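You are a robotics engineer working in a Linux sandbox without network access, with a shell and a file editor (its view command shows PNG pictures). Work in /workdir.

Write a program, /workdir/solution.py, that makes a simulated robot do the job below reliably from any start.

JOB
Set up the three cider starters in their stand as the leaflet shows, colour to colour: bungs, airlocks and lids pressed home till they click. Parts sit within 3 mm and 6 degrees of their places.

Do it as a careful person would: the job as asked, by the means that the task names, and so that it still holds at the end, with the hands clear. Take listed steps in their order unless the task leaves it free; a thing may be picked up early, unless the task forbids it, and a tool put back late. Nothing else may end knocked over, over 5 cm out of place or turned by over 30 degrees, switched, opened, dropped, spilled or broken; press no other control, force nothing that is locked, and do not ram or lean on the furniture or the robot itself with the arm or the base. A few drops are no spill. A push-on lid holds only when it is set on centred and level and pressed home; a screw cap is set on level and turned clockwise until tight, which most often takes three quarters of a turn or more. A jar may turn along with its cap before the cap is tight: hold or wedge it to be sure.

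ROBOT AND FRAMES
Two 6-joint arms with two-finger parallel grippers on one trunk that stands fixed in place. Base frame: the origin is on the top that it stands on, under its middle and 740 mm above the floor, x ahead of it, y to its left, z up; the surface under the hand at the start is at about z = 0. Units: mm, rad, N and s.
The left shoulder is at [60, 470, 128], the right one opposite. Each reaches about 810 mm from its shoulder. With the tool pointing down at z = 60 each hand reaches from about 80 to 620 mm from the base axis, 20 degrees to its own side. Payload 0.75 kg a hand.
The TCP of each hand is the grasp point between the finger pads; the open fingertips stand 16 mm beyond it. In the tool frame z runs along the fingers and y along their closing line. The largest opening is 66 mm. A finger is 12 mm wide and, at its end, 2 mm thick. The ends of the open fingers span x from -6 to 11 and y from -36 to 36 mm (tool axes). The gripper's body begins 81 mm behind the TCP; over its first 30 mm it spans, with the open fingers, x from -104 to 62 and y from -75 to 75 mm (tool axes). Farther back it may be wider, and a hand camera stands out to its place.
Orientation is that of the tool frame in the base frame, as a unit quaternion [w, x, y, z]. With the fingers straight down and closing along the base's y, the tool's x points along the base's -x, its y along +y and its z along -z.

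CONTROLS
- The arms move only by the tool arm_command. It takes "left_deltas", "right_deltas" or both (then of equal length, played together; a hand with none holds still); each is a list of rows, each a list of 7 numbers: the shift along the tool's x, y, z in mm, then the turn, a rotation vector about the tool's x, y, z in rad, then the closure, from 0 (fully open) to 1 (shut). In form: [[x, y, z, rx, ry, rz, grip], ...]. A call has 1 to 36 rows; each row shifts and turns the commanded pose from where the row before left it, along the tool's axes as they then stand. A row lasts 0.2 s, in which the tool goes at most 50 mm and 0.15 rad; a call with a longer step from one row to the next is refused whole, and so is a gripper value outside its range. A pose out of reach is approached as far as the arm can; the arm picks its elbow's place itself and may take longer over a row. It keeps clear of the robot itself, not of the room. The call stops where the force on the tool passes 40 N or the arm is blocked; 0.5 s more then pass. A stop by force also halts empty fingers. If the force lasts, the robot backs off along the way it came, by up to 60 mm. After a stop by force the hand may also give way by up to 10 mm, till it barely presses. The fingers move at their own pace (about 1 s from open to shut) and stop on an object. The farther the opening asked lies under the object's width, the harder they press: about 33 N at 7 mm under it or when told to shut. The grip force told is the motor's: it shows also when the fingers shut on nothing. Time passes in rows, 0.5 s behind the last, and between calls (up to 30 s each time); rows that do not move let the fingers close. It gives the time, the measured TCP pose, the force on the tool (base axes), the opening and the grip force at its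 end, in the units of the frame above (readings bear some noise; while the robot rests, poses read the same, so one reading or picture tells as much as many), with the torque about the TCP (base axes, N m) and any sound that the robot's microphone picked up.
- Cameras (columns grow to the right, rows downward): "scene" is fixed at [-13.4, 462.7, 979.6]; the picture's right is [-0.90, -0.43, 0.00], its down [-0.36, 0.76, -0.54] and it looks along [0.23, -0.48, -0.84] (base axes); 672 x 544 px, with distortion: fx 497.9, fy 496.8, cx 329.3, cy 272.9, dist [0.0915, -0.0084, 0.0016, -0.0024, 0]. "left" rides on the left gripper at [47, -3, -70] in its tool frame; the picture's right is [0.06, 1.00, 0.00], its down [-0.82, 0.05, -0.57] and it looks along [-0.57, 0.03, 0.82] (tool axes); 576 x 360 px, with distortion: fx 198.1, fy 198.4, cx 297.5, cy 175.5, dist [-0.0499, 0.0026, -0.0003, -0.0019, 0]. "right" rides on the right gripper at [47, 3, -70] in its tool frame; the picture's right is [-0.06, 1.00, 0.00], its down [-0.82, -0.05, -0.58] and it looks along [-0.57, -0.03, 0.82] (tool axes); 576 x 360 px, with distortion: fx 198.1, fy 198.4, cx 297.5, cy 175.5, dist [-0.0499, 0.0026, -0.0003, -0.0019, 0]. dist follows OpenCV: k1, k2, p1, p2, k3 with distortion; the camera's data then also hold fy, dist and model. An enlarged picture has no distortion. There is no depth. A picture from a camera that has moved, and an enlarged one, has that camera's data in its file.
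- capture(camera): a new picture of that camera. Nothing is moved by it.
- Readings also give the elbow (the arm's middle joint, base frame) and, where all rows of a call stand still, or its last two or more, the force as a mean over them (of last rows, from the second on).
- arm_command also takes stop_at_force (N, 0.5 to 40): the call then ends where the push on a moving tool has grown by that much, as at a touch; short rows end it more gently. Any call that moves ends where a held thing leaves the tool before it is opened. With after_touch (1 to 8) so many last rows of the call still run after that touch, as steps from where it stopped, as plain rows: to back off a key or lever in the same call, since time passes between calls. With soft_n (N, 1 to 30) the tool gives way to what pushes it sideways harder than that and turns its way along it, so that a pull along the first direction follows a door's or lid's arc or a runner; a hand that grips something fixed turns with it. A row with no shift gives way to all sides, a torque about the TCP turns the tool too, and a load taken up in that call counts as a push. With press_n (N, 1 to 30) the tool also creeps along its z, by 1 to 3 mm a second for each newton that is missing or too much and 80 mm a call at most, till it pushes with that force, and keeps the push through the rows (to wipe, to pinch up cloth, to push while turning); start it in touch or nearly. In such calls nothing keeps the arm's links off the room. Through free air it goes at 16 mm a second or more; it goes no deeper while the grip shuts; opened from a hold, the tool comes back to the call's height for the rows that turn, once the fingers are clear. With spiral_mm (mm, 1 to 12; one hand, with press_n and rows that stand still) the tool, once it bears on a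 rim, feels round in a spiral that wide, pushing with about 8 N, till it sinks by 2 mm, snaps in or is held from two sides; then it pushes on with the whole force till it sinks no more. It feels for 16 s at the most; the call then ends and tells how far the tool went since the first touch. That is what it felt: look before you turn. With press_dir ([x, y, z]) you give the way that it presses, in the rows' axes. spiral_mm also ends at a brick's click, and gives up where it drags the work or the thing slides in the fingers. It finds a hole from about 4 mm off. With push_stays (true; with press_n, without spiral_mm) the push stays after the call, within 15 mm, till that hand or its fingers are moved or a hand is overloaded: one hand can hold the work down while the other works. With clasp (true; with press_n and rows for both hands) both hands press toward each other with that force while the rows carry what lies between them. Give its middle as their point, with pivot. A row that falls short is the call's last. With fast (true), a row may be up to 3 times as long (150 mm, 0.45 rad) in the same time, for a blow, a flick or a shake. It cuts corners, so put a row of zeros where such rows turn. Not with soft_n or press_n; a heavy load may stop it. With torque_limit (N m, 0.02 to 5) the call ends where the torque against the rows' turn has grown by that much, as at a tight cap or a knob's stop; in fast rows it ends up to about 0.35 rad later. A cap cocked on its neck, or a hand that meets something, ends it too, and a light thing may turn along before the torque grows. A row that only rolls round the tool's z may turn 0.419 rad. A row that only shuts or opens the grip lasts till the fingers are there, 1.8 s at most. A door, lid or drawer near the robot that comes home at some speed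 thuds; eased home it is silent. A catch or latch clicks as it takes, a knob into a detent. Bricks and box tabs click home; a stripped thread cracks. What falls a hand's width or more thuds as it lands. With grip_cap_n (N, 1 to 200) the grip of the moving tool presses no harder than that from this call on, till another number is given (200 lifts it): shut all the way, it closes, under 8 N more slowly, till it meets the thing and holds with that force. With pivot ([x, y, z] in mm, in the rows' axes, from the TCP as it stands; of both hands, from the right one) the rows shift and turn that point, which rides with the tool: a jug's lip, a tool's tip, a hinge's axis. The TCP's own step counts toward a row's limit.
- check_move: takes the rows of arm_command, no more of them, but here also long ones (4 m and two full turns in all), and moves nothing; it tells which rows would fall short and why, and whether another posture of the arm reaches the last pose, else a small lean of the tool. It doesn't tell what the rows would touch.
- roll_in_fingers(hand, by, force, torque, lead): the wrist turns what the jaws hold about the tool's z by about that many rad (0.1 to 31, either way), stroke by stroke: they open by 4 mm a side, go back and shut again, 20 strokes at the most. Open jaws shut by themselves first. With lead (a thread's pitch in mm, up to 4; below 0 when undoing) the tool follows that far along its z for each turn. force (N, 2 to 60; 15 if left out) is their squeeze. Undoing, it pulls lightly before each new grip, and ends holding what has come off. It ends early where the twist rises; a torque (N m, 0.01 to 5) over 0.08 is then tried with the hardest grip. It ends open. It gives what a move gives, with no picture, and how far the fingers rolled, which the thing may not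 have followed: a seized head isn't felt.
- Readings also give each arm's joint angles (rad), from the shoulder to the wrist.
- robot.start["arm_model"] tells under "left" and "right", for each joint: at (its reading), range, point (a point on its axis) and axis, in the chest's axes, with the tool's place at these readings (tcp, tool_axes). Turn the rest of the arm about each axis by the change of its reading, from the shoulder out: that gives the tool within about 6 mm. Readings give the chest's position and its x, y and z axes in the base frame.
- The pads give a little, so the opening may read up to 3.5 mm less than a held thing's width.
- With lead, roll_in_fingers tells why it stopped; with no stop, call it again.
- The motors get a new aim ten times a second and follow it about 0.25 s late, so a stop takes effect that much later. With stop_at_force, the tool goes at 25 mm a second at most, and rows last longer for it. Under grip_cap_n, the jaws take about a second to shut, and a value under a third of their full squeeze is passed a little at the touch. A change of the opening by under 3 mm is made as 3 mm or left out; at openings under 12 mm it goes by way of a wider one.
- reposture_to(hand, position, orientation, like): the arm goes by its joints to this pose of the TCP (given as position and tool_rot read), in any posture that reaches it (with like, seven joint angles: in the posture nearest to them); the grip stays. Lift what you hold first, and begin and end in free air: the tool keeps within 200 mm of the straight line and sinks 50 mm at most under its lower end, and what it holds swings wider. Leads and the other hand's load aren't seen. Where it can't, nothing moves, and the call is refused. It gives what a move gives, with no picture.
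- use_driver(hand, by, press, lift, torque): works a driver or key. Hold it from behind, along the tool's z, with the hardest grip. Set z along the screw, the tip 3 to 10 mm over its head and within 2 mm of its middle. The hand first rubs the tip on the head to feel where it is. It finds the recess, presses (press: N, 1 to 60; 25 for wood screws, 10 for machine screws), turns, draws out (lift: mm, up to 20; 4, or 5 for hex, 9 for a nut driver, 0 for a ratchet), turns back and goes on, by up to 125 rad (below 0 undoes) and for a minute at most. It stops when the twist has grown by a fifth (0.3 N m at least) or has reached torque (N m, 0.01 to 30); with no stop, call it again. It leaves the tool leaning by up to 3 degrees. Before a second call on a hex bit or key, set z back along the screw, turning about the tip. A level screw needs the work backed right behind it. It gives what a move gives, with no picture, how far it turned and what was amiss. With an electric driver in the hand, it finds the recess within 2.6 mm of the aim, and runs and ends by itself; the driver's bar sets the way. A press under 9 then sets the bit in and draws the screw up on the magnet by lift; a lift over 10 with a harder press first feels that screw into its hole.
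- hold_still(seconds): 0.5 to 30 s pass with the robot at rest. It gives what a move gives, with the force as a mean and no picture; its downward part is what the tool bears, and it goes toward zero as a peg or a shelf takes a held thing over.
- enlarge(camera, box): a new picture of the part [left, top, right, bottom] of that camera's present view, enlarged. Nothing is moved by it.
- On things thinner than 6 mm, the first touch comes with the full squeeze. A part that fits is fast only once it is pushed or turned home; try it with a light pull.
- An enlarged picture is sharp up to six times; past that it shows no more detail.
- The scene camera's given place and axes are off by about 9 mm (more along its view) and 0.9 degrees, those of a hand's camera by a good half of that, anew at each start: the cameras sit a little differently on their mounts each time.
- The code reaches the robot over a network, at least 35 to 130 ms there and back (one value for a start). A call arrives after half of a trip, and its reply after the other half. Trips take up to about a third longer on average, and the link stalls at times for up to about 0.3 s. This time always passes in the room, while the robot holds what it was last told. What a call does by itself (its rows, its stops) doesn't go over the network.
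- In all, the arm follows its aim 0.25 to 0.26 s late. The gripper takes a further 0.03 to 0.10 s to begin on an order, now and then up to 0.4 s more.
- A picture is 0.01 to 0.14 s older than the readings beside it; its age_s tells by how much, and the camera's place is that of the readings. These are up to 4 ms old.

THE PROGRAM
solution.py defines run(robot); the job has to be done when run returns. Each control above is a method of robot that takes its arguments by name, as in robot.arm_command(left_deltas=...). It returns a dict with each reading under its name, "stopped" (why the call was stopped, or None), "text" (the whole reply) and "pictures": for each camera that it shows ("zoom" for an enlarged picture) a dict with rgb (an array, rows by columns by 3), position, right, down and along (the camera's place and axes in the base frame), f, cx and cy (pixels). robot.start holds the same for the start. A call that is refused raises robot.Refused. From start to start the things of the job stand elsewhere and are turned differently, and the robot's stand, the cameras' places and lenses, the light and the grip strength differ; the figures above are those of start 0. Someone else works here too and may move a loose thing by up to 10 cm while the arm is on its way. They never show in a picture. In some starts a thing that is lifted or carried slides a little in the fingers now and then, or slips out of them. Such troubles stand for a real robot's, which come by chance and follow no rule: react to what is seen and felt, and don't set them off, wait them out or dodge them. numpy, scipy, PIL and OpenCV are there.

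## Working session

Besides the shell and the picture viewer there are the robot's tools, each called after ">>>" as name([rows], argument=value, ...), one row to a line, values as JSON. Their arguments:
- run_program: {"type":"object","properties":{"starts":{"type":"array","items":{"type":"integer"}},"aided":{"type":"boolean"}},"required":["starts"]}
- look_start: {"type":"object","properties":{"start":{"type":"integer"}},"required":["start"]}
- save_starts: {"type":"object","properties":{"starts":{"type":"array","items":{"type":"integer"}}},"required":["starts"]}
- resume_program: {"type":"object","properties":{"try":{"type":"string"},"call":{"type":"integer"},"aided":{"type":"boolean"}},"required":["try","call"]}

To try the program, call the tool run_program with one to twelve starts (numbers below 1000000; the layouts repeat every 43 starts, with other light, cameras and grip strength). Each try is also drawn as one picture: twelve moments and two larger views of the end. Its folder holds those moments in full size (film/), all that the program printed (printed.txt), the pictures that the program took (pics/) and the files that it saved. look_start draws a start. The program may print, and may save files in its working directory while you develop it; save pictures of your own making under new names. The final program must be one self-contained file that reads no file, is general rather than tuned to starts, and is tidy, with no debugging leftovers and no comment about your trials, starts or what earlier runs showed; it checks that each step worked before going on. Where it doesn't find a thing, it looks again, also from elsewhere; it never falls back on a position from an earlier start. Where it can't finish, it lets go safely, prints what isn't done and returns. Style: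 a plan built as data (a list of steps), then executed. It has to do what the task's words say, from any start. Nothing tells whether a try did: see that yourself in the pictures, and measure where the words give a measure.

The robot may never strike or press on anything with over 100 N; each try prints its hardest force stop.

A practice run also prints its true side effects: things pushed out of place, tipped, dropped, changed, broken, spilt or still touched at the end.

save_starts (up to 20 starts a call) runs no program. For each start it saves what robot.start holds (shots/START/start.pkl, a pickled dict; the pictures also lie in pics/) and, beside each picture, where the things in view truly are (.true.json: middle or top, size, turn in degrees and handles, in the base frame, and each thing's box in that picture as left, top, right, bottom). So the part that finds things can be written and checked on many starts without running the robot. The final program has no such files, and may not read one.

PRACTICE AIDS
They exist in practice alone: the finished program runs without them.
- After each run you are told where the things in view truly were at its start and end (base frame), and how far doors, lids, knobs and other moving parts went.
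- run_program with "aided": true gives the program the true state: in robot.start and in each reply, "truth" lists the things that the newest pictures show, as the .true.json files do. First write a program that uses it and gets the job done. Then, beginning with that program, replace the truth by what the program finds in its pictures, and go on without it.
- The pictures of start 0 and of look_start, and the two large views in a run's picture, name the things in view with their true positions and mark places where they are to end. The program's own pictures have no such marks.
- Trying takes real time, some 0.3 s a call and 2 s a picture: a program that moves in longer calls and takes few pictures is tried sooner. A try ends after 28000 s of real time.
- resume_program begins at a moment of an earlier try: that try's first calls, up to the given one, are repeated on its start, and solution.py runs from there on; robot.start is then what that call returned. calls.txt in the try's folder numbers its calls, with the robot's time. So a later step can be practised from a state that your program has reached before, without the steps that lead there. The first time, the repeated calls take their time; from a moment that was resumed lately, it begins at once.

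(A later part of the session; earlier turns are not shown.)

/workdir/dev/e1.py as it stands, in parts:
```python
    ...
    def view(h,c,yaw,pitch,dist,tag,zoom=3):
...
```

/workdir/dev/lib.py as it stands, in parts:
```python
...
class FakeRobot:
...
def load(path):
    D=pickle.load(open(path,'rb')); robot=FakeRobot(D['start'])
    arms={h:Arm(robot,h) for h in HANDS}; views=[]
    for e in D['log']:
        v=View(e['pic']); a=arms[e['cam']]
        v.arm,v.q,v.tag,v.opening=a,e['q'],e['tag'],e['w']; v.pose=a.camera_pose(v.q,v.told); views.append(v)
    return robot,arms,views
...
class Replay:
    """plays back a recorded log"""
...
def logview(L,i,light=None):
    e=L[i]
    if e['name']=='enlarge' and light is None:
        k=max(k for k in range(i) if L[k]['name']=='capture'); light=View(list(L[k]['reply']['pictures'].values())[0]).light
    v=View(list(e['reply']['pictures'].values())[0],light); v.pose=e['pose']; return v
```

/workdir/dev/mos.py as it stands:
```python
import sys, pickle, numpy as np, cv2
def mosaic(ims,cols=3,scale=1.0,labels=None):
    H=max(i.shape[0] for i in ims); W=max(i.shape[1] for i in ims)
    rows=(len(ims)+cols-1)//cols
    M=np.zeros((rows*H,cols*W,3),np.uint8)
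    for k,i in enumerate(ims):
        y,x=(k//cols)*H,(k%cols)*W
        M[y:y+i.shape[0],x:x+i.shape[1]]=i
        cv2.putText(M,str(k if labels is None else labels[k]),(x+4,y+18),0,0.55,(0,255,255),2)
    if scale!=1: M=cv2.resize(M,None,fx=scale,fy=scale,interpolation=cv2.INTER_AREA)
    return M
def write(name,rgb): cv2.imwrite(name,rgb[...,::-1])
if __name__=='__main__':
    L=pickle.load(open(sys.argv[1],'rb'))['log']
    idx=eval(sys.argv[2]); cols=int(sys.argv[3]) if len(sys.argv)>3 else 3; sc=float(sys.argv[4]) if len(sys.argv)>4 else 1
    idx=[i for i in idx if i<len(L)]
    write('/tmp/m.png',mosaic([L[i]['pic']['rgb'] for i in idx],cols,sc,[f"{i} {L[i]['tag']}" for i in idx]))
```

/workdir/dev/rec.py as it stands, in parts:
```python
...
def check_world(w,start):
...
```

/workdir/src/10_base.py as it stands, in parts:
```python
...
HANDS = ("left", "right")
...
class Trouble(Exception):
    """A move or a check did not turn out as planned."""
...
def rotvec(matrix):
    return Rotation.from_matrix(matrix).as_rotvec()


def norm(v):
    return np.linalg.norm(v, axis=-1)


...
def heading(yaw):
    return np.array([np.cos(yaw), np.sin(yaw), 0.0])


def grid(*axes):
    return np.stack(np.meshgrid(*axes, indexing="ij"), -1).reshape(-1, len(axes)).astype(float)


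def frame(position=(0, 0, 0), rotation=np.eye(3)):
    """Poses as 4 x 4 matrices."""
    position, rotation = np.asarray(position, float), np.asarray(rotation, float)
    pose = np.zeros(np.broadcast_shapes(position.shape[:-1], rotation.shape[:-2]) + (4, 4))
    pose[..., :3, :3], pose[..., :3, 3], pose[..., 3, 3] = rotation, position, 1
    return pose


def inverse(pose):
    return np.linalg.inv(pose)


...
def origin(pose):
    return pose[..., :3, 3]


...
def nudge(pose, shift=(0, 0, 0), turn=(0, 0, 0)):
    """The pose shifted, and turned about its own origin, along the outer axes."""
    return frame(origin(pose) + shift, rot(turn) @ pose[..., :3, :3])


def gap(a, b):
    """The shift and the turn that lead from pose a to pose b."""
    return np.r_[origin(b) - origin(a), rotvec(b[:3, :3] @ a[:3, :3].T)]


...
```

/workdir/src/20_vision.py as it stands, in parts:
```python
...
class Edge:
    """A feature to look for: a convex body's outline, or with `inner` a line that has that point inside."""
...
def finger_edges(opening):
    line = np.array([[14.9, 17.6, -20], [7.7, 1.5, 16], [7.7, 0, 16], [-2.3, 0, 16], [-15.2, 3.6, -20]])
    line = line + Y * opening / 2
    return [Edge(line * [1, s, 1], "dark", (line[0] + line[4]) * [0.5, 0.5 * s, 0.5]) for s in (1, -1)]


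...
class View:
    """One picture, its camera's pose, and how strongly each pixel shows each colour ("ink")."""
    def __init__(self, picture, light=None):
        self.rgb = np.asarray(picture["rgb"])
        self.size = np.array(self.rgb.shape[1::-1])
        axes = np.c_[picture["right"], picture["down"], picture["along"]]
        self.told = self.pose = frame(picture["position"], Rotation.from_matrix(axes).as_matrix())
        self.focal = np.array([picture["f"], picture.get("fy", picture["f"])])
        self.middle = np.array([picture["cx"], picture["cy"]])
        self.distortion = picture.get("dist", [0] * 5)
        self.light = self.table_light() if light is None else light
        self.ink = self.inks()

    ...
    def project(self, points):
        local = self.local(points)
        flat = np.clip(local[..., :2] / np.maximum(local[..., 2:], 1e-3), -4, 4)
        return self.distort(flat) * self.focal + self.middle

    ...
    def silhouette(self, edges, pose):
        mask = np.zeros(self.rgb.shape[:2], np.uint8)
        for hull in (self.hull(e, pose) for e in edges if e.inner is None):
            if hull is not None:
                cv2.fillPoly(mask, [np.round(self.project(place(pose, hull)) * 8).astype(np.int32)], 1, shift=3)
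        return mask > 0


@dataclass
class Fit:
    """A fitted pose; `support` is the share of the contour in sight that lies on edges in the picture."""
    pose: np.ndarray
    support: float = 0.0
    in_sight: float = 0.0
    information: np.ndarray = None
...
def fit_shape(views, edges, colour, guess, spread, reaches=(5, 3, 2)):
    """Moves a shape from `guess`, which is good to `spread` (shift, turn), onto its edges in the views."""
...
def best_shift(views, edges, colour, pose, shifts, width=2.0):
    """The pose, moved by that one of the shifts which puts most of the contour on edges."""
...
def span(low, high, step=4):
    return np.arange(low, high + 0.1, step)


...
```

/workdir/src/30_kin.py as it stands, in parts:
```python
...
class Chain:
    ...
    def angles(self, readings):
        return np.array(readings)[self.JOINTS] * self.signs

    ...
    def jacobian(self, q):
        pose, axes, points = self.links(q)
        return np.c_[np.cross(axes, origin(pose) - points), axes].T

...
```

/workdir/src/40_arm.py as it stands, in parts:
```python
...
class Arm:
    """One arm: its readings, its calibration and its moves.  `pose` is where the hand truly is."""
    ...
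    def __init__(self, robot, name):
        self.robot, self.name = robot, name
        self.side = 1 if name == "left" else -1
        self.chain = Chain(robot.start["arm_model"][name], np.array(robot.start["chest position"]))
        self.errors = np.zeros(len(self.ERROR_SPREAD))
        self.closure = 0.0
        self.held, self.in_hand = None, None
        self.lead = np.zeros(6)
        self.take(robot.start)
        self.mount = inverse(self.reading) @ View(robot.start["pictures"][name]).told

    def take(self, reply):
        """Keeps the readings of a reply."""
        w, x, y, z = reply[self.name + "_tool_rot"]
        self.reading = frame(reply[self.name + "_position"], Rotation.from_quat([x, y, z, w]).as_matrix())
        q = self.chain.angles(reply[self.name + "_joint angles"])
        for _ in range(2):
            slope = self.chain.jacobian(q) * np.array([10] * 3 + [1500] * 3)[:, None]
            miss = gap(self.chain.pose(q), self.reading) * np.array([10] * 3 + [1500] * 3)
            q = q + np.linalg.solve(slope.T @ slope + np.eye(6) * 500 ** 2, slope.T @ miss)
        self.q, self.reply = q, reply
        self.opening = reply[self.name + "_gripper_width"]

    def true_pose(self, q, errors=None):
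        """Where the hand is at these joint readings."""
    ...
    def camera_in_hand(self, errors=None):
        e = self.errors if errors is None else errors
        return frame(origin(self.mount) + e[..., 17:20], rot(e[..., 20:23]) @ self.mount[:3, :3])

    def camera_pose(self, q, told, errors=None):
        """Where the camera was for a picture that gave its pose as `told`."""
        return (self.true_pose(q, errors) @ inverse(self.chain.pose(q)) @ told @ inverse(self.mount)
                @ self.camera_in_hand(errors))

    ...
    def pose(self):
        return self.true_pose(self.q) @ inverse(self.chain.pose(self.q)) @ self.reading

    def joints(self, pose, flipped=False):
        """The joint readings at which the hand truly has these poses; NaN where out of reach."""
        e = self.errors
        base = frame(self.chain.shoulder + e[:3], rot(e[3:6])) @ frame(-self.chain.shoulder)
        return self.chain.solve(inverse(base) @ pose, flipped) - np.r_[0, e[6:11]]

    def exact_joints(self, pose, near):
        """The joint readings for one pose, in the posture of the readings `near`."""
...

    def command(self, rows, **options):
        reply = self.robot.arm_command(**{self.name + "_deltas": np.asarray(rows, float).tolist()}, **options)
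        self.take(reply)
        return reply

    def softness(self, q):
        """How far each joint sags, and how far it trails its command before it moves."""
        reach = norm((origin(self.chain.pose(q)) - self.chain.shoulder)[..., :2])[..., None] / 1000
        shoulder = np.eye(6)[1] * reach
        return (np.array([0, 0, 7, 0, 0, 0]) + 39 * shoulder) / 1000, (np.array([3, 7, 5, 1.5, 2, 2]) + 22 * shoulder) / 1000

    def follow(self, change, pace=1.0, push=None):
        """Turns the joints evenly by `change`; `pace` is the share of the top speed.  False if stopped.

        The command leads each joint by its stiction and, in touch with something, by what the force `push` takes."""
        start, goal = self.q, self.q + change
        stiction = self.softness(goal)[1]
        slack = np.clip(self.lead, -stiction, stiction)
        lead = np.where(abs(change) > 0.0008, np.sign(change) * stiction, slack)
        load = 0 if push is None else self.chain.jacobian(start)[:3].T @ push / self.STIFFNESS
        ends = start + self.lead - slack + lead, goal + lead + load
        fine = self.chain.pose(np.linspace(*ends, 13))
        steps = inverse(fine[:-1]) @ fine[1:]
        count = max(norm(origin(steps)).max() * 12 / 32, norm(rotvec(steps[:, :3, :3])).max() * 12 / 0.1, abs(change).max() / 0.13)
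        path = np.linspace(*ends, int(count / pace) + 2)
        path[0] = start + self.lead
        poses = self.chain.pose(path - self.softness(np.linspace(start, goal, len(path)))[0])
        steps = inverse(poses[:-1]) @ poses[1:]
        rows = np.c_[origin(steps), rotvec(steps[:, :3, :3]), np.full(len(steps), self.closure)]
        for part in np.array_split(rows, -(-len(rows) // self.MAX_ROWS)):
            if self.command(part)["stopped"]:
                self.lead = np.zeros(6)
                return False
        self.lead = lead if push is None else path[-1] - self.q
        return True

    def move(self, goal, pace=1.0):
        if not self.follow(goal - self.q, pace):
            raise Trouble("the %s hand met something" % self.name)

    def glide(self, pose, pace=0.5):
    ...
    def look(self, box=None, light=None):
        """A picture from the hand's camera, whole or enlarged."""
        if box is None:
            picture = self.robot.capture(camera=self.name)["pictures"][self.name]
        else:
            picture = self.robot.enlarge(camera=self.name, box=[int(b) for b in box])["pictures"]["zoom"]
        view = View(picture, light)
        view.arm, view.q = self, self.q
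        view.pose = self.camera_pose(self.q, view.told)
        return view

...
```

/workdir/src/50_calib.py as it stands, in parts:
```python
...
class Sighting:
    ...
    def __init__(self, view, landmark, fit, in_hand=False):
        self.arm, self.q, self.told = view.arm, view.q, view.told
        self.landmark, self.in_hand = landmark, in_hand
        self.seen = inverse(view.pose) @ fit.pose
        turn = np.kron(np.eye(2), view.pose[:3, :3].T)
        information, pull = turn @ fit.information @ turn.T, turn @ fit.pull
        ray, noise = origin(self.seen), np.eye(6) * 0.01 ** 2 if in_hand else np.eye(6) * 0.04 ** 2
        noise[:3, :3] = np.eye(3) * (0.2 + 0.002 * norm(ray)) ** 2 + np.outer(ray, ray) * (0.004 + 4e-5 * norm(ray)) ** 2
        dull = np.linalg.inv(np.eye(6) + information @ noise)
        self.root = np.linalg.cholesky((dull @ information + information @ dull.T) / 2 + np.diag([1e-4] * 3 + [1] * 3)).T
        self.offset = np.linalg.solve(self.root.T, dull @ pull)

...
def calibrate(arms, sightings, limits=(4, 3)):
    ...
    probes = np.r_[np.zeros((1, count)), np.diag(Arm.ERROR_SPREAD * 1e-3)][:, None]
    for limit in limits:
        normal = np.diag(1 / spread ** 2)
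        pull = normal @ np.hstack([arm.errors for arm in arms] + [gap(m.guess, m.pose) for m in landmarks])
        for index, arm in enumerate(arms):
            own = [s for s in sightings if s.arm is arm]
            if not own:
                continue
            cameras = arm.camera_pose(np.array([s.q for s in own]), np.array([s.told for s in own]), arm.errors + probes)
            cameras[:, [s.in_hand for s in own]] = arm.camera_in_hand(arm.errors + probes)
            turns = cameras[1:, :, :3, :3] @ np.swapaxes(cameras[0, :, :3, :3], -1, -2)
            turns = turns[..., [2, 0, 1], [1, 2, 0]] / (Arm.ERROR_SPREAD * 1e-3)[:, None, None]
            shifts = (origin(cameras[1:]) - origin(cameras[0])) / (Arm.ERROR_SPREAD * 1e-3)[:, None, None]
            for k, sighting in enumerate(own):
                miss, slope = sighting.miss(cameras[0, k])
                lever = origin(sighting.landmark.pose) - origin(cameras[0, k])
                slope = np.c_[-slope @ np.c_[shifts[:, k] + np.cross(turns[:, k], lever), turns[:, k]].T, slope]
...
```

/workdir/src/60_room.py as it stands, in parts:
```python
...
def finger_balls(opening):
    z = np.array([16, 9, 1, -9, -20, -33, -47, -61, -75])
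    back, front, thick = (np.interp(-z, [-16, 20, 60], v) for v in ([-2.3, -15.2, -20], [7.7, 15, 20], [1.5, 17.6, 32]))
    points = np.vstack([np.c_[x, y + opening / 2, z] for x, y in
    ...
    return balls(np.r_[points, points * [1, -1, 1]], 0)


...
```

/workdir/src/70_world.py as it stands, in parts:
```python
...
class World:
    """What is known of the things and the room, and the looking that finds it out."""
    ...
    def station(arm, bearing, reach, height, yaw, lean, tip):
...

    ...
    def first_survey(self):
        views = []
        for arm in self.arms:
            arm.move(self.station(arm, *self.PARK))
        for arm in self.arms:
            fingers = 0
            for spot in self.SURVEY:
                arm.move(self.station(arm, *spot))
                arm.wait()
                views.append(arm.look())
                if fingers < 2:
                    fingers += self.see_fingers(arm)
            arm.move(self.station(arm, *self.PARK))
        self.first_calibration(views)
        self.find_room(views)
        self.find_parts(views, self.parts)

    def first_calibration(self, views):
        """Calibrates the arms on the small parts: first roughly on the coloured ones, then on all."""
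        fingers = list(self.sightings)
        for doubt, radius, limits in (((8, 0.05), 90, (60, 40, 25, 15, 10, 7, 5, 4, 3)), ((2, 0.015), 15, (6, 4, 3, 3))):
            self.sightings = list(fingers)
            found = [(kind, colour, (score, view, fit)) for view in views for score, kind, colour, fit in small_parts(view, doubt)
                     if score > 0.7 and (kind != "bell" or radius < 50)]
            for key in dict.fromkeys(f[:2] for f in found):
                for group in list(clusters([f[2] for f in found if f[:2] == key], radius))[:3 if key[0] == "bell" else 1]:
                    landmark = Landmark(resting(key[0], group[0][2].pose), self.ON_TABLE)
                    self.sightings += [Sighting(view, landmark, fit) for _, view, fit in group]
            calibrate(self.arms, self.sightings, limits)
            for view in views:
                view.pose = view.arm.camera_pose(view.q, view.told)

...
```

```bash
cd /workdir && cat dev/e4.py; cat > /tmp/a.py <<'E'
exec(open('/workdir/dev/lib.py').read())
for s in (10,3,8,15,7,12):
    D=pickle.load(open('/workdir/runs/007_start%d/log.pkl'%s,'rb'))
    if s==10: print(type(D), (D[0] if isinstance(D,list) else D).keys())
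    L=D if isinstance(D,list) else D['log']
    if s==10: print([(e.get('tag'),e.get('cam'),e.get('w')) for e in L])
E
python3 /tmp/a.py
```

```text
import pickle
def run(robot):
    h='right'; S=robot.start; ch=Chain(S['arm_model'][h],np.array(S['chest position']))
    def rd(r):
        w,x,y,z=r[h+'_tool_rot']; return frame(r[h+'_position'],Rotation.from_quat([x,y,z,w]).as_matrix())
    st=dict(cmd=rd(S)); log=[]
    def send(poses,tag,**k):
        rows=[]
        for P in poses:
            D=inverse(st['cmd'])@P; rows.append([*map(float,origin(D)),*map(float,rotvec(D[:3,:3])),0]); st['cmd']=P
        r=robot.arm_command(right_deltas=rows,**k); r.pop('truth',0)
        log.append(dict(tag=tag,cmd=st['cmd'],r=r,read=rd(r),qc=ch.solve(st['cmd']),q=ch.angles(r[h+'_joint angles'])))
    def path(q1):
        q0=ch.solve(st['cmd']); g=gap(st['cmd'],ch.pose(q1)); n=int(max(norm(g[:3])/35,norm(g[3:])/.1,abs(q1-q0).max()/.1))+1
        return [ch.pose(q0+(q1-q0)*t) for t in np.arange(1,n+1)/n]
    rng=np.random.default_rng(0)
    for i in range(30):
        az=rng.uniform(.4,1.1); r=rng.uniform(300,500); lean=rng.choice([0,0,.5,1.0])
        P=frame(ch.shoulder*[1,1,0]+r*heading(az)+Z*rng.uniform(170,230),hand_pose(az+rng.uniform(-.6,.6),lean))
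        q=ch.solve(P)
        if ch.room(q)<.05: continue
        send(path(q),'arrive'); send([P],'rest')
        if i%2: send([ch.pose(q+np.array([1,1,-1,1,1,1])*a) for a in(.025,-.025,.02,-.017,.014,-.011,.008,-.005,0)],'dither')
        else:
            send([ch.pose(q+np.array([1,1,-1,1,1,1])*a) for a in(.025,.025,0)],'minus'); send([P],'minus2'); send([P]*15,'minus3')
            send([ch.pose(q+np.array([1,1,-1,1,1,1])*a) for a in(-.025,-.025,0)],'plus'); send([P],'plus2')
    pickle.dump(dict(log=log,ch=ch.__dict__),open('log.pkl','wb'))
<class 'dict'> dict_keys(['start', 'log'])
[('66.1', 'left', None), ('z', 'left', None), ('32.9', 'left', None), ('z', 'left', None), ('12.9', 'left', None), ('z', 'left', None), ('0.0', 'left', None), ('z', 'left', None), ('66.1', 'right', None), ('z', 'right', None), ('32.9', 'right', None), ('z', 'right', None), ('12.9', 'right', None), ('z', 'right', None), ('0.0', 'right', None), ('z', 'right', None), ('hand', 'scene', None), ('hand', 'scene', None), ('hand', 'scene', None), ('hand', 'scene', None)]
```

```bash
cd /workdir && cat > /tmp/a.py <<'E'
exec(open('/workdir/dev/lib.py').read())
for s in (10,3,8,15,7,12):
    D=pickle.load(open('/workdir/runs/007_start%d/log.pkl'%s,'rb')); L=D['log']
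    for h,k0 in (('left',0),('right',8)):
        a=Arm(FakeRobot(D['start']),h); out=[]; base=None
        for k in range(3):
            wv=View(L[k0+2*k]['pic']); v=View(L[k0+2*k+1]['pic'],wv.light); v.pose=a.mount; E=finger_edges(float(L[k0+2*k]['tag']))
            if base is None:
                g=best_shift([v],E,None,frame(),grid(span(-18,18,1.5),span(-18,18,1.5),span(-16,16,8)),4)
                base=fit_shape([v],E,None,g,[5,5,8,.02,.02,.03],(12,8,5,3,2)).pose
            f=fit_shape([v],E,None,base,[3,3,.3,.001,.001,.001],(12,8,5,3,2)); out.append('%s %.2f'%(gap(base,f.pose)[:3],f.support))
        print(s,h,*out)
E
python3 /tmp/a.py
```

```text
10 left [-0. -0.  0.] 1.00 [ 0.06 -0.02 -0.02] 0.99 [ 0.01 -0.04  0.09] 1.00
10 right [ 0.  0. -0.] 0.99 [ 0.07  0.02 -0.1 ] 1.00 [ 0.03  0.02 -0.02] 0.99
3 left [ 0.  0. -0.] 1.00 [-0.06 -0.02  0.09] 1.00 [-0.14 -0.05  0.18] 0.97
3 right [-0.  0.  0.] 1.00 [-0.07  0.01  0.14] 1.00 [-0.11  0.04  0.14] 1.00
8 left [-0. -0. -0.] 1.00 [-0.01 -0.02  0.05] 1.00 [ 0.01 -0.04  0.06] 0.99
8 right [-0. -0.  0.] 0.99 [-0.02  0.02  0.09] 0.99 [0.03 0.04 0.02] 0.99
15 left [-0.  0. -0.] 0.99 [ 0.03 -0.06 -0.06] 1.00 [-0.1  -0.11  0.07] 0.99
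15 right [ 0. -0. -0.] 1.00 [0.03 0.03 0.03] 1.00 [-0.08  0.06  0.09] 1.00
7 left [-0.  0. -0.] 1.00 [ 0.04 -0.02 -0.05] 1.00 [-0.23 -0.01  0.29] 1.00
7 right [-0. -0.  0.] 1.00 [ 0.04  0.01 -0.02] 1.00 [-0.18  0.01  0.26] 1.00
12 left [-0.  0.  0.] 1.00 [-0.11 -0.02  0.16] 0.99 [-0.17 -0.05  0.26] 1.00
12 right [ 0.  0. -0.] 1.00 [-0.1   0.    0.19] 1.00 [-0.15  0.01  0.25] 1.00
```

```bash
cd /workdir && cat > /tmp/a.py <<'E'
exec(open('/workdir/dev/lib.py').read())
for run in ('013_start6','014_start6','017_start6'):
  L=pickle.load(open('/workdir/runs/%s/log.pkl'%run,'rb'))['log']; n=0
  for i,e in enumerate(L):
    if e['name']!='capture' or 'hand' not in e or e['tag'][:4] in('down','pres','push') and run!='014_start6': continue
    v=logview(L,i); v.pose=inverse(L[i]['hand'])@v.pose
    w=[e for e in L[:i] if e['name']=='arm_command'][-1]['reply'][L[i]['cam']+'_gripper_width']
    f=fit_shape([v],finger_edges(w),None,frame(),[3,3,.3,.001,.001,.001],(5,3,2)); print(run,i,L[i]['cam'],L[i]['tag'],w,gap(frame(),f.pose)[:3],'%.2f'%f.support,origin(v.pose),list(e['reply']['pictures'].values())[0].get('age_s'))
    n+=1
    if n>13: break
E
python3 /tmp/a.py
```

```text
013_start6 67 left hover red bottle 49.9 [ 0.17 -0.28 -0.1 ] 1.00 [ 50.66  -1.79 -75.73] 0.038
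013_start6 73 left open red bottle 49.9 [ 0.05 -0.01 -0.11] 1.00 [ 50.61  -1.49 -75.7 ] 0.051
013_start6 76 left closed red bottle 32.6 [ 0.48 -0.14  0.06] 0.85 [ 51.11  -1.61 -75.48] 0.036
013_start6 80 left lifted red bottle 32.6 [ 0.3  -0.26  0.04] 0.90 [ 51.01  -1.75 -75.77] 0.043
013_start6 85 left over socket 32.6 [ 0.17 -0.72  0.08] 0.95 [ 50.7   -2.07 -75.6 ] 0.031
013_start6 94 left near socket 32.6 [-0.75 -0.51  0.12] 0.92 [ 50.04  -1.97 -75.43] 0.054
013_start6 109 left after red bottle 49.7 [ 0.02 -0.66  0.04] 0.86 [ 50.62  -2.12 -75.48] 0.055
013_start6 115 right hover red bung 49.0 [-0.96  1.19 -0.11] 0.98 [ 51.05   5.52 -82.1 ] 0.038
013_start6 125 right open red bung 49.0 [-0.46  2.01 -0.03] 0.98 [ 51.29   6.06 -82.14] 0.046
013_start6 128 right closed red bung 25.9 [-0.84  1.29  0.  ] 0.76 [ 51.3    5.58 -81.86] 0.018
013_start6 132 right lifted red bung 25.7 [-0.74  1.35 -0.02] 0.77 [ 51.18   5.35 -81.75] 0.026
013_start6 137 right over bottle 25.7 [-0.12  1.   -0.06] 0.82 [ 51.9    5.27 -81.94] 0.019
013_start6 146 right near bottle 30.7 [-0.2   0.89 -0.06] 0.78 [ 51.87   4.98 -81.94] 0.021
013_start6 165 right after red bung 48.7 [-0.69  1.1  -0.06] 0.92 [ 51.26   5.29 -81.88] 0.03
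014_start6 137 right pre 17.8 [-0.1   1.31 -0.03] 0.87 [ 51.66   5.56 -81.05] 0.038
014_start6 139 right press 17.8 [-0.36  1.4  -0.03] 0.85 [ 51.77   5.64 -81.79] 0.032
014_start6 141 right press 17.8 [-0.54  1.38 -0.04] 0.86 [ 51.27   5.67 -81.79] 0.049
014_start6 143 right press 17.8 [-0.32  1.04 -0.02] 0.83 [ 51.72   5.04 -81.84] 0.023
014_start6 145 right press 17.8 [-0.36  0.8  -0.04] 0.82 [ 51.68   4.99 -81.8 ] 0.03
014_start6 147 right press 17.8 [-0.42  0.82 -0.03] 0.82 [ 51.59   5.12 -81.85] 0.048
014_start6 159 right post 17.8 [-0.56  1.24 -0.04] 0.92 [ 51.52   5.44 -81.71] 0.046
017_start6 1 right bung 17.8 [-0.15  1.1  -0.02] 0.76 [ 52.03   5.32 -81.81] 0.047
017_start6 19 right hover red airlock 49.9 [-0.29  0.94  0.16] 1.00 [ 51.66   5.11 -80.91] 0.04
017_start6 28 right lifted red airlock 32.4 [ 0.2   1.37 -0.01] 0.65 [ 52.1    5.55 -81.35] 0.048
017_start6 32 right over bung 32.4 [-0.86  1.48  0.05] 0.55 [ 51.33   5.57 -81.56] 0.033
017_start6 37 right near bung 32.4 [-1.13  0.66  0.11] 0.55 [ 51.07   5.   -81.43] 0.046
017_start6 57 right after red airlock 50.4 [-0.96  1.6  -0.05] 0.92 [ 51.04   5.8  -81.83] 0.026
017_start6 61 right empty cup 50.4 [-0.32  1.43 -0.14] 0.99 [ 51.68   5.58 -82.3 ] 0.044
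017_start6 65 right empty cup 50.4 [-0.07  1.23 -0.11] 1.00 [ 51.86   5.45 -82.23] 0.028
017_start6 70 right hover bell 38.4 [ 0.07  1.18 -0.05] 1.00 [ 52.04   5.42 -81.99] 0.047
017_start6 80 right lifted bell 20.6 [-0.31  0.96 -0.01] 0.91 [ 51.68   5.07 -82.31] 0.027
017_start6 84 right over cup 20.6 [-0.44  1.01  0.01] 0.92 [ 51.54   5.09 -82.02] 0.032
017_start6 90 right near cup 20.6 [-0.78  1.34 -0.03] 0.90 [ 51.39   5.39 -82.18] 0.044
017_start6 102 right bell in 26.6 [-0.41  1.09 -0.06] 0.99 [ 51.6    5.24 -82.13] 0.032
017_start6 107 right hover red lid 56.6 [ 0.45  0.75 -0.16] 1.00 [ 52.39   4.9  -81.97] 0.027
```

```bash
cd /workdir && cat > /tmp/a.py <<'E'
exec(open('/workdir/dev/lib.py').read())
np.set_printoptions(precision=2)
for run in ('013_start6','012_start3'):
  D=pickle.load(open('/workdir/runs/%s/log.pkl'%run,'rb')); L=D['log']
  for h in HANDS:
    a=Arm(FakeRobot(D['start']),h); G=[]; F=[]; F2=[]; raw=a.chain.angles(D['start'][h+'_joint angles'])
    for e in L:
        if e['name']=='arm_command': a.take(e['reply']); raw=a.chain.angles(e['reply'][h+'_joint angles'])
        elif e['name']=='capture' and h in e['reply']['pictures']:
            p=e['reply']['pictures'][h]; told=frame(p['position'],Rotation.from_matrix(np.c_[p['right'],p['down'],p['along']]).as_matrix())
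            G.append(gap(a.mount,inverse(a.reading)@told)*[1,1,1,1e3,1e3,1e3]); F.append(gap(a.mount,inverse(a.chain.pose(raw))@told)*[1,1,1,1e3,1e3,1e3])
    print(run,h,origin(a.mount),len(G),'mean',np.mean(G,0),'sd',np.std(G,0),'| vs FK',np.mean(F,0),np.std(F,0))
print(p['position'],p['right'])
E
python3 /tmp/a.py
```

```text
013_start6 left [ 47.56  -2.8  -70.09] 21 mean [-0.18 -0.3   0.15  0.2  -0.79 -0.55] sd [0.36 0.31 0.25 1.17 1.19 0.98] | vs FK [-0.18 -0.32  0.31  0.3  -1.66 -1.48] [0.45 0.34 0.28 0.66 1.15 0.99]
013_start6 right [ 46.33   2.39 -67.15] 23 mean [-0.69  0.98 -0.09  0.43  0.47  0.73] sd [0.46 0.76 0.43 1.15 1.09 0.88] | vs FK [-0.76  1.16 -0.06  0.39 -0.27  1.28] [0.51 0.91 0.46 1.14 1.37 0.89]
012_start3 left [ 47.26  -2.37 -69.94] 9 mean [ 0.04 -0.3  -0.05  0.47 -2.7   0.61] sd [0.25 0.24 0.22 1.44 1.18 0.93] | vs FK [-0.01 -0.22 -0.11 -0.27 -3.22  0.39] [0.35 0.2  0.29 1.21 0.85 0.68]
012_start3 right [ 46.86   3.65 -70.28] 9 mean [ 0.29 -0.57  0.25  0.57 -0.66  0.4 ] sd [0.41 0.76 0.29 1.13 1.18 0.68] | vs FK [ 0.25 -0.47  0.12  0.46 -1.72  1.03] [0.57 0.78 0.28 0.8  1.14 1.08]
[ 290.  -411.5  343.4] [-0.81  0.58 -0.03]
```

```bash
cd /workdir && cat > /tmp/a.py <<'E'
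exec(open('/workdir/dev/lib.py').read())
np.set_printoptions(precision=2)
for run in ('013_start6',):
  D=pickle.load(open('/workdir/runs/%s/log.pkl'%run,'rb')); L=D['log']
  for h in ('right',):
    a=Arm(FakeRobot(D['start']),h)
    for i,e in enumerate(L):
        if e['name']=='arm_command': a.take(e['reply']); t=e['reply']['t']
        elif list(e['reply']['pictures'])[0] in(h,'zoom') and e['args']['camera']==h:
            p=list(e['reply']['pictures'].values())[0]; told=frame(p['position'],Rotation.from_matrix(np.c_[p['right'],p['down'],p['along']]).as_matrix())
            print(i,e['name'][:3],a.q,origin(inverse(a.reading)@told),gap(a.reading@a.mount,told)[:3],p['position'],t)
E
python3 /tmp/a.py | head -48
```

```text
35 cap [ 0.16 -0.11  1.74  0.34  1.79  0.43] [ 46.28   2.44 -66.94] [-0.    0.09 -0.2 ] [ 298.3 -370.3  312.2] 48.7
36 enl [ 0.16 -0.11  1.74  0.34  1.79  0.43] [ 46.28   2.44 -66.94] [-0.    0.09 -0.2 ] [ 298.3 -370.3  312.2] 48.7
39 cap [ 0.66 -0.45  1.87 -0.45  1.62  1.77] [ 45.71   1.61 -67.52] [-0.59 -0.76  0.44] [ 263.7 -334.3  331.3] 53.1
40 enl [ 0.66 -0.45  1.87 -0.45  1.62  1.77] [ 45.71   1.61 -67.52] [-0.59 -0.76  0.44] [ 263.7 -334.3  331.3] 53.1
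43 cap [ 0.68  0.18  1.22 -0.39  1.7   1.42] [ 46.13   1.96 -67.38] [-0.24 -0.37  0.3 ] [ 382.9 -218.7  324.5] 56.1
46 cap [ 1.55 -0.39  2.    0.06  1.28  2.07] [ 46.24   1.84 -67.4 ] [-0.18 -0.57  0.12] [  18.8 -172.9  298. ] 60.2
49 cap [0.84 0.37 1.   0.65 1.9  1.17] [ 46.09   2.39 -66.78] [ 0.    0.08 -0.44] [257.7 -89.2 365.1] 63.5
53 cap [ 0.96  0.17  1.38 -0.39  1.25 -1.94] [ 44.43   3.26 -67.67] [-2.01 -0.51 -0.58] [ 398.1 -138.9  327.9] 73.2
56 cap [ 1.03  0.24  1.14 -0.51  1.88 -1.56] [ 44.74   3.37 -67.34] [-1.8   0.17 -0.53] [ 349.6 -179.5  369. ] 76.1
59 cap [-0.1  -0.41  1.88  0.31  1.61 -1.33] [ 45.66   3.75 -67.48] [-1.12  0.94  0.54] [ 287.5 -495.2  315.4] 80.9
62 cap [ 0.43 -0.18  1.68 -0.18  1.88 -0.6 ] [ 46.25   3.47 -66.83] [-0.91  0.57 -0.34] [ 290.7 -410.8  339.7] 84.0
115 cap [ 1.29  0.27  1.73 -0.05  1.17 -0.55] [ 45.1    3.82 -67.54] [-1.73  0.8   0.3 ] [ 188.2 -126.9  147.7] 146.5
116 enl [ 1.29  0.27  1.73 -0.05  1.17 -0.55] [ 45.1    3.82 -67.54] [-1.73  0.8   0.3 ] [ 188.2 -126.9  147.7] 146.5
125 cap [ 1.28  0.34  1.79 -0.04  1.03 -0.54] [ 45.39   4.4  -67.55] [-2.2   0.38  0.34] [ 189.5 -124.4  100.5] 153.6
126 enl [ 1.28  0.34  1.79 -0.04  1.03 -0.54] [ 45.78   4.51 -67.64] [-2.2  -0.02  0.44] [ 189.5 -124.8  100.6] 153.6
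128 cap [ 1.28  0.34  1.79 -0.04  1.04 -0.54] [ 45.35   3.88 -67.3 ] [-1.71  0.55  0.1 ] [ 189.5 -124.9  100.8] 155.1
129 enl [ 1.28  0.34  1.79 -0.04  1.04 -0.54] [ 45.35   3.88 -67.3 ] [-1.71  0.55  0.1 ] [ 189.5 -124.9  100.8] 155.1
132 cap [ 1.28  0.27  1.71 -0.03  1.17 -0.55] [ 45.24   3.7  -67.18] [-1.55  0.71 -0.02] [ 190.9 -123.1  151. ] 157.3
133 enl [ 1.28  0.27  1.71 -0.03  1.17 -0.55] [ 45.24   3.7  -67.18] [-1.55  0.71 -0.02] [ 190.9 -123.1  151. ] 157.3
137 cap [ 1.24  0.69  0.61 -0.03  1.86  0.  ] [ 45.95   3.57 -67.38] [-0.99  0.76  0.19] [216.6 -18.7 272. ] 163.2
138 enl [ 1.24  0.69  0.61 -0.03  1.86  0.  ] [ 45.95   3.57 -67.38] [-0.99  0.76  0.19] [216.6 -18.7 272. ] 163.2
146 cap [ 1.31  0.61  0.88 -0.21  1.65  0.06] [ 45.9    3.31 -67.38] [-0.76  0.72  0.04] [202.5 -18.2 233.5] 169.9
147 enl [ 1.31  0.61  0.88 -0.21  1.65  0.06] [ 46.03   3.37 -67.39] [-0.86  0.62  0.04] [202.4 -18.3 233.5] 169.9
149 cap [ 1.31  0.61  0.89 -0.22  1.64  0.07] [ 45.73   3.75 -66.21] [-0.85  0.97 -1.2 ] [203.6 -16.9 229. ] 170.9
151 cap [ 1.31  0.6   0.92 -0.22  1.61  0.06] [ 46.     3.84 -67.29] [-1.26  0.78 -0.16] [203.3 -18.  226.3] 171.8
153 cap [ 1.31  0.6   0.94 -0.21  1.6   0.07] [ 45.48   4.44 -65.91] [-1.36  1.42 -1.62] [200.6 -17.1 220.3] 172.8
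155 cap [ 1.31  0.6   0.94 -0.21  1.59  0.07] [ 45.79   3.7  -67.44] [-1.09  0.95  0.03] [200.8 -16.5 219.1] 174.6
157 cap [ 1.31  0.6   0.95 -0.21  1.58  0.07] [ 45.74   3.72 -67.55] [-1.12  1.01  0.14] [200.4 -16.5 218.8] 176.3
159 cap [ 1.31  0.58  0.98 -0.21  1.55  0.08] [ 45.74   3.71 -67.52] [-1.11  1.01  0.11] [200.2 -17.4 217.2] 178.0
161 cap [ 1.31  0.56  1.02 -0.21  1.5   0.09] [ 45.62   3.95 -67.5 ] [-1.29  1.19  0.07] [201.  -18.8 214.3] 179.7
165 cap [ 1.32  0.61  0.9  -0.2   1.67  0.06] [ 45.3    3.61 -67.32] [-0.82  1.38 -0.09] [197.5 -19.6 231.7] 182.8
166 enl [ 1.32  0.61  0.9  -0.2   1.67  0.06] [ 45.3    3.61 -67.32] [-0.82  1.38 -0.09] [197.5 -19.6 231.7] 182.8
```

```bash
cd /workdir && cat > /tmp/b.py <<'E'
exec(open('/workdir/dev/lib.py').read())
for run in ('013_start6','012_start3'):
    r=Replay('/workdir/runs/'+run); w=World(r); w.first_survey(); check_world(w,r.start)
    e=np.array([s.error for s in w.sightings]); print(len(e),np.median(e).round(2),np.sqrt(np.mean(np.minimum(e,5)**2)).round(2))
L=r.log; i=[i for i,e in enumerate(L) if e['name']=='enlarge'][0]
for k in (i-1,i): print({k:v for k,v in list(L[k]['reply']['pictures'].values())[0].items() if k!='rgb'})
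E
python3 /tmp/b.py
cp -r src /tmp/src_bak
python3 - <<'E'
s=open('/workdir/src/40_arm.py').read()
i=s.index('    def camera_pose('); j=s.index('    def joints(')
s=s[:i]+'''    def camera_pose(self, q, errors=None):
        return self.true_pose(q, errors) @ self.camera_in_hand(errors)

    @property
    def pose(self):
        return self.true_pose(self.q)

'''+s[j:]
s=s.replace('''        self.mount = inverse(self.reading) @ View(robot.start["pictures"][name]).told''','''        self.mount = inverse(self.pose) @ View(robot.start["pictures"][name]).pose''')
s=s.replace("self.reading = frame(","reading = frame(").replace("gap(self.chain.pose(q), self.reading)","gap(self.chain.pose(q), reading)")
s=s.replace("self.camera_pose(self.q, view.told)","self.camera_pose(self.q)")
open('/workdir/src/40_arm.py','w').write(s)
s=open('/workdir/src/20_vision.py').read().replace("self.told = self.pose =","self.pose =")
open('/workdir/src/20_vision.py','w').write(s)
s=open('/workdir/src/50_calib.py').read().replace("self.arm, self.q, self.told = view.arm, view.q, view.told","self.arm, self.q = view.arm, view.q").replace(" np.array([s.told for s in own]),","")
open('/workdir/src/50_calib.py','w').write(s)
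s=open('/workdir/src/70_world.py').read().replace("camera_pose(view.q, view.told)","camera_pose(view.q)")
open('/workdir/src/70_world.py','w').write(s)
s=open('/workdir/dev/lib.py').read().replace("camera_pose(v.q,v.told)","camera_pose(v.q)")
open('/workdir/dev/lib.py','w').write(s)
E
python3 /tmp/b.py | head -4
```

```text
gauge [-7.1  0.2] 0.49 err [1.  1.8 0.5 1.3 0.9 0.6 0.5 0.5 0.9 0.7 0.7 0.5 0.3 0.6 0.7 0.4]  [] walls [ 744.  720. -728.] holder [ 392. -304.] leaflet [544. -44.]
73 0.77 1.04
gauge [-2.5  0.4] 0.13 err [1.6 2.2 3.8 0.4 0.6 1.3 1.5 1.2 1.2 1.8 1.7 0.6 1.  0.5 0.9 0.5]  [] walls [ 784.  876. -572.] holder [ 440. -152.] leaflet [580. 224.]
75 1.02 1.25
{'position': array([297.6, 372.2, 313.6]), 'right': array([-0.32,  0.93, -0.16]), 'down': array([0.92, 0.35, 0.19]), 'along': array([ 0.24, -0.09, -0.97]), 'f': 198.1, 'cx': 297.5, 'cy': 175.5, 'fy': 198.4, 'dist': array([-0.05,  0.  , -0.  , -0.  ,  0.  ]), 'model': 'radial', 'age_s': 0.071}
{'position': array([297.6, 372.2, 313.6]), 'right': array([-0.32,  0.93, -0.16]), 'down': array([0.92, 0.35, 0.19]), 'along': array([ 0.24, -0.09, -0.97]), 'f': 424.1, 'cx': 285.3, 'cy': 189.0, 'age_s': 0.071}
gauge [-8.   0.2] 0.48 err [0.3 1.1 0.9 1.5 0.4 0.3 0.3 0.3 1.4 0.7 0.3 0.3 0.8 0.5 0.3 0.3]  [] walls [ 744.  720. -728.] holder [ 396. -304.] leaflet [544. -44.]
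72 0.84 1.05
gauge [-2.1  0.4] 0.18 err [1.4 2.1 4.1 0.2 0.8 1.3 1.6 1.  0.9 1.7 1.6 0.3 0.9 0.7 0.9 0.4]  [] walls [ 784.  876. -572.] holder [ 440. -152.] leaflet [576. 224.]
73 1.06 1.23
```

```bash
cd /workdir && python3 - <<'E'
s=open('src/40_arm.py').read()
i=s.index('    def command(')
s=s[:i]+'''    def command(self, rows, **options):
        reply = self.robot.arm_command(**{self.name + "_deltas": np.asarray(rows, float).tolist()}, **options)
        self.take(reply)
        self.clicks += any("snap" in sound or "click" in sound for sound in reply.get("heard", ()))
        return reply

    def softness(self, q):
        """How far each joint sags, and how far it trails its command before it moves."""
        reach = norm((origin(self.chain.pose(q)) - self.chain.shoulder)[..., :2])[..., None] / 1000
        shoulder = np.eye(6)[1] * reach
        return (np.array([0, 0, 7, 0, 0, 0]) + 39 * shoulder) / 1000, (np.array([3, 7, 5, 1.5, 2, 2]) + 22 * shoulder) / 1000

    def follow(self, goals, pace=1.0, push=None):
        """Turns the joints evenly to each goal in turn; `pace` is the share of the top speed.

        The command leads each joint by its stiction and, in touch with something, by what a downward `push` takes."""
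        start, (sag, stiction) = self.q, self.softness(self.q)
        lead = np.clip(self.lead, -stiction, stiction)
        load, wanted = self.lead - lead, -(push or 0) * self.chain.jacobian(start)[2] / self.STIFFNESS
        aims = [start + self.lead - sag]
        for goal in goals:
            lead = np.where(abs(goal - start) > 0.0008, np.sign(goal - start) * self.softness(goal)[1], lead)
            ends = [q + lead + extra - self.softness(q)[0] for q, extra in ((start, load), (goal, wanted))]
            fine = self.chain.pose(np.linspace(*ends, 13))
            steps = inverse(fine[:-1]) @ fine[1:]
            count = max(norm(origin(steps)).max() * 12 / 32, norm(rotvec(steps[:, :3, :3])).max() * 12 / 0.1, abs(goal - start).max() / 0.13)
            aims += list(np.linspace(*ends, int(count / pace) + 2)[1:])
            start, load = goal, wanted
        poses = self.chain.pose(aims)
        steps = inverse(poses[:-1]) @ poses[1:]
        rows = np.c_[origin(steps), rotvec(steps[:, :3, :3]), np.full(len(steps), self.closure)]
        for part in np.array_split(rows, -(-len(rows) // self.MAX_ROWS)):
            if self.command(part)["stopped"]:
                self.lead = np.zeros(6)
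                raise Trouble("the %s hand met something" % self.name)
        self.lead = lead if push is None else start + lead + load - self.q

    def go(self, poses, pace=0.3, push=None):
        """Moves the hand through poses nearby."""
        self.follow([self.exact_joints(pose, self.q) for pose in poses], pace, push)

    def glide(self, pose, pace=0.5):
        """Moves the hand along a straight line."""
        way = gap(self.pose, pose)
        shares = np.linspace(0, 1, int(norm(way[:3]) / 40) + 2)[1:, None]
        self.go(nudge(self.pose, way[:3] * shares, way[3:] * shares), pace)

    def descend(self, pose, heights):
        """Comes straight down towards a pose by way of these heights, and makes up for each miss."""
        for height in heights:
            self.glide(nudge(pose, height * Z), 0.4)
        for _ in range(4):
            miss = origin(pose) + heights[-1] * Z - origin(self.pose)
            if norm(miss[:2]) < 1.0 and abs(miss[2]) < 1.5:
                break
            self.go([nudge(self.pose, 0.8 * miss)])

    def sink(self, pose, step, push=0.0):
        """Goes a step down the vertical through a pose, against whatever is there.  Gives the height left."""
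        miss = 0.6 * gap(self.pose, pose)
        self.go([nudge(self.pose, np.r_[miss[:2], -step], miss[3:])], 0.3, push)
        return self.pose[2, 3] - pose[2, 3]

    def stir(self, pose, radius, push):
        """Circles over a pose with a light push, so that a part that is caught on a rim drops in."""
        turns = np.linspace(0, 1, 21)
        around = np.array([heading(4 * np.pi * t) * radius * min(1, 2.5 * t, 5 * (1 - t)) for t in turns])
        self.go(nudge(pose, around + (self.pose[2, 3] - pose[2, 3] - 2 - 2 * turns[:, None]) * Z), 0.5, push)

    def relax(self):
        self.follow([self.q], 0.5, 0.0)

    def wait(self, **options):
        self.command([[0] * 6 + [self.closure]], **options)

    def set_opening(self, opening, squeeze=200):
        self.closure = float(np.clip(1 - opening / 66, 0, 1))
        self.wait(grip_cap_n=squeeze)

    def look(self, box=None, light=None):
        """A picture from the hand's camera, whole or enlarged."""
        if box is None:
            picture = self.robot.capture(camera=self.name)["pictures"][self.name]
        else:
            picture = self.robot.enlarge(camera=self.name, box=[int(b) for b in box])["pictures"]["zoom"]
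        view = View(picture, light)
        view.arm, view.q, view.pose = self, self.q, self.camera_pose(self.q)
        return view

    def zoom(self, wide, points):
        """An enlarged picture of the part of a wide view that holds the given points; the fingers are masked."""
        pixels = wide.project(points)
        half = np.clip((np.ptp(pixels, axis=0) / 2 / wide.size).max() + 0.03, 0.11, 0.5) * wide.size
        middle = np.clip((pixels.min(0) + pixels.max(0)) / 2, half, wide.size - half)
        view = self.look(np.r_[middle - half, middle + half], wide.light)
        view.ink["blocked"][:] = 0
        view.block([Edge(finger[finger[:, 2] > -40, :3]) for finger in np.split(finger_balls(self.opening), 2)], self.pose)
        return view
'''
s=s.replace("self.held, self.in_hand = None, None\n","self.held, self.in_hand = None, None\n        self.clicks = 0\n")
s=s.replace("self.q, self.reply = q, reply","self.q = q")
open('src/40_arm.py','w').write(s)

s=open('src/20_vision.py').read()
s=s.replace('''        return mask > 0


@dataclass
class Fit''','''        return mask > 0

    def block(self, edges, pose):
        """Marks what a shape hides as out of sight."""
        self.ink["blocked"] |= 255 * cv2.dilate(np.uint8(self.silhouette(edges, pose)), np.ones((9, 9)))


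@dataclass
class Fit''')
open('src/20_vision.py','w').write(s)

s=open('src/70_world.py').read()
s=s.replace("arm.move(self.station(arm, *self.PARK))","arm.follow([self.station(arm, *self.PARK)])").replace("arm.move(self.station(arm, *spot))","arm.follow([self.station(arm, *spot)])")
open('src/70_world.py','w').write(s)
E
sed -n 1,200p src/80_plan.py | head -5; grep -n "seat\|landmark: " src/70_world.py
```

```text
# ---------------------------------------------------------------- planning

@dataclass
10:    seat: "Thing" = None
11:    landmark: Landmark = None
```

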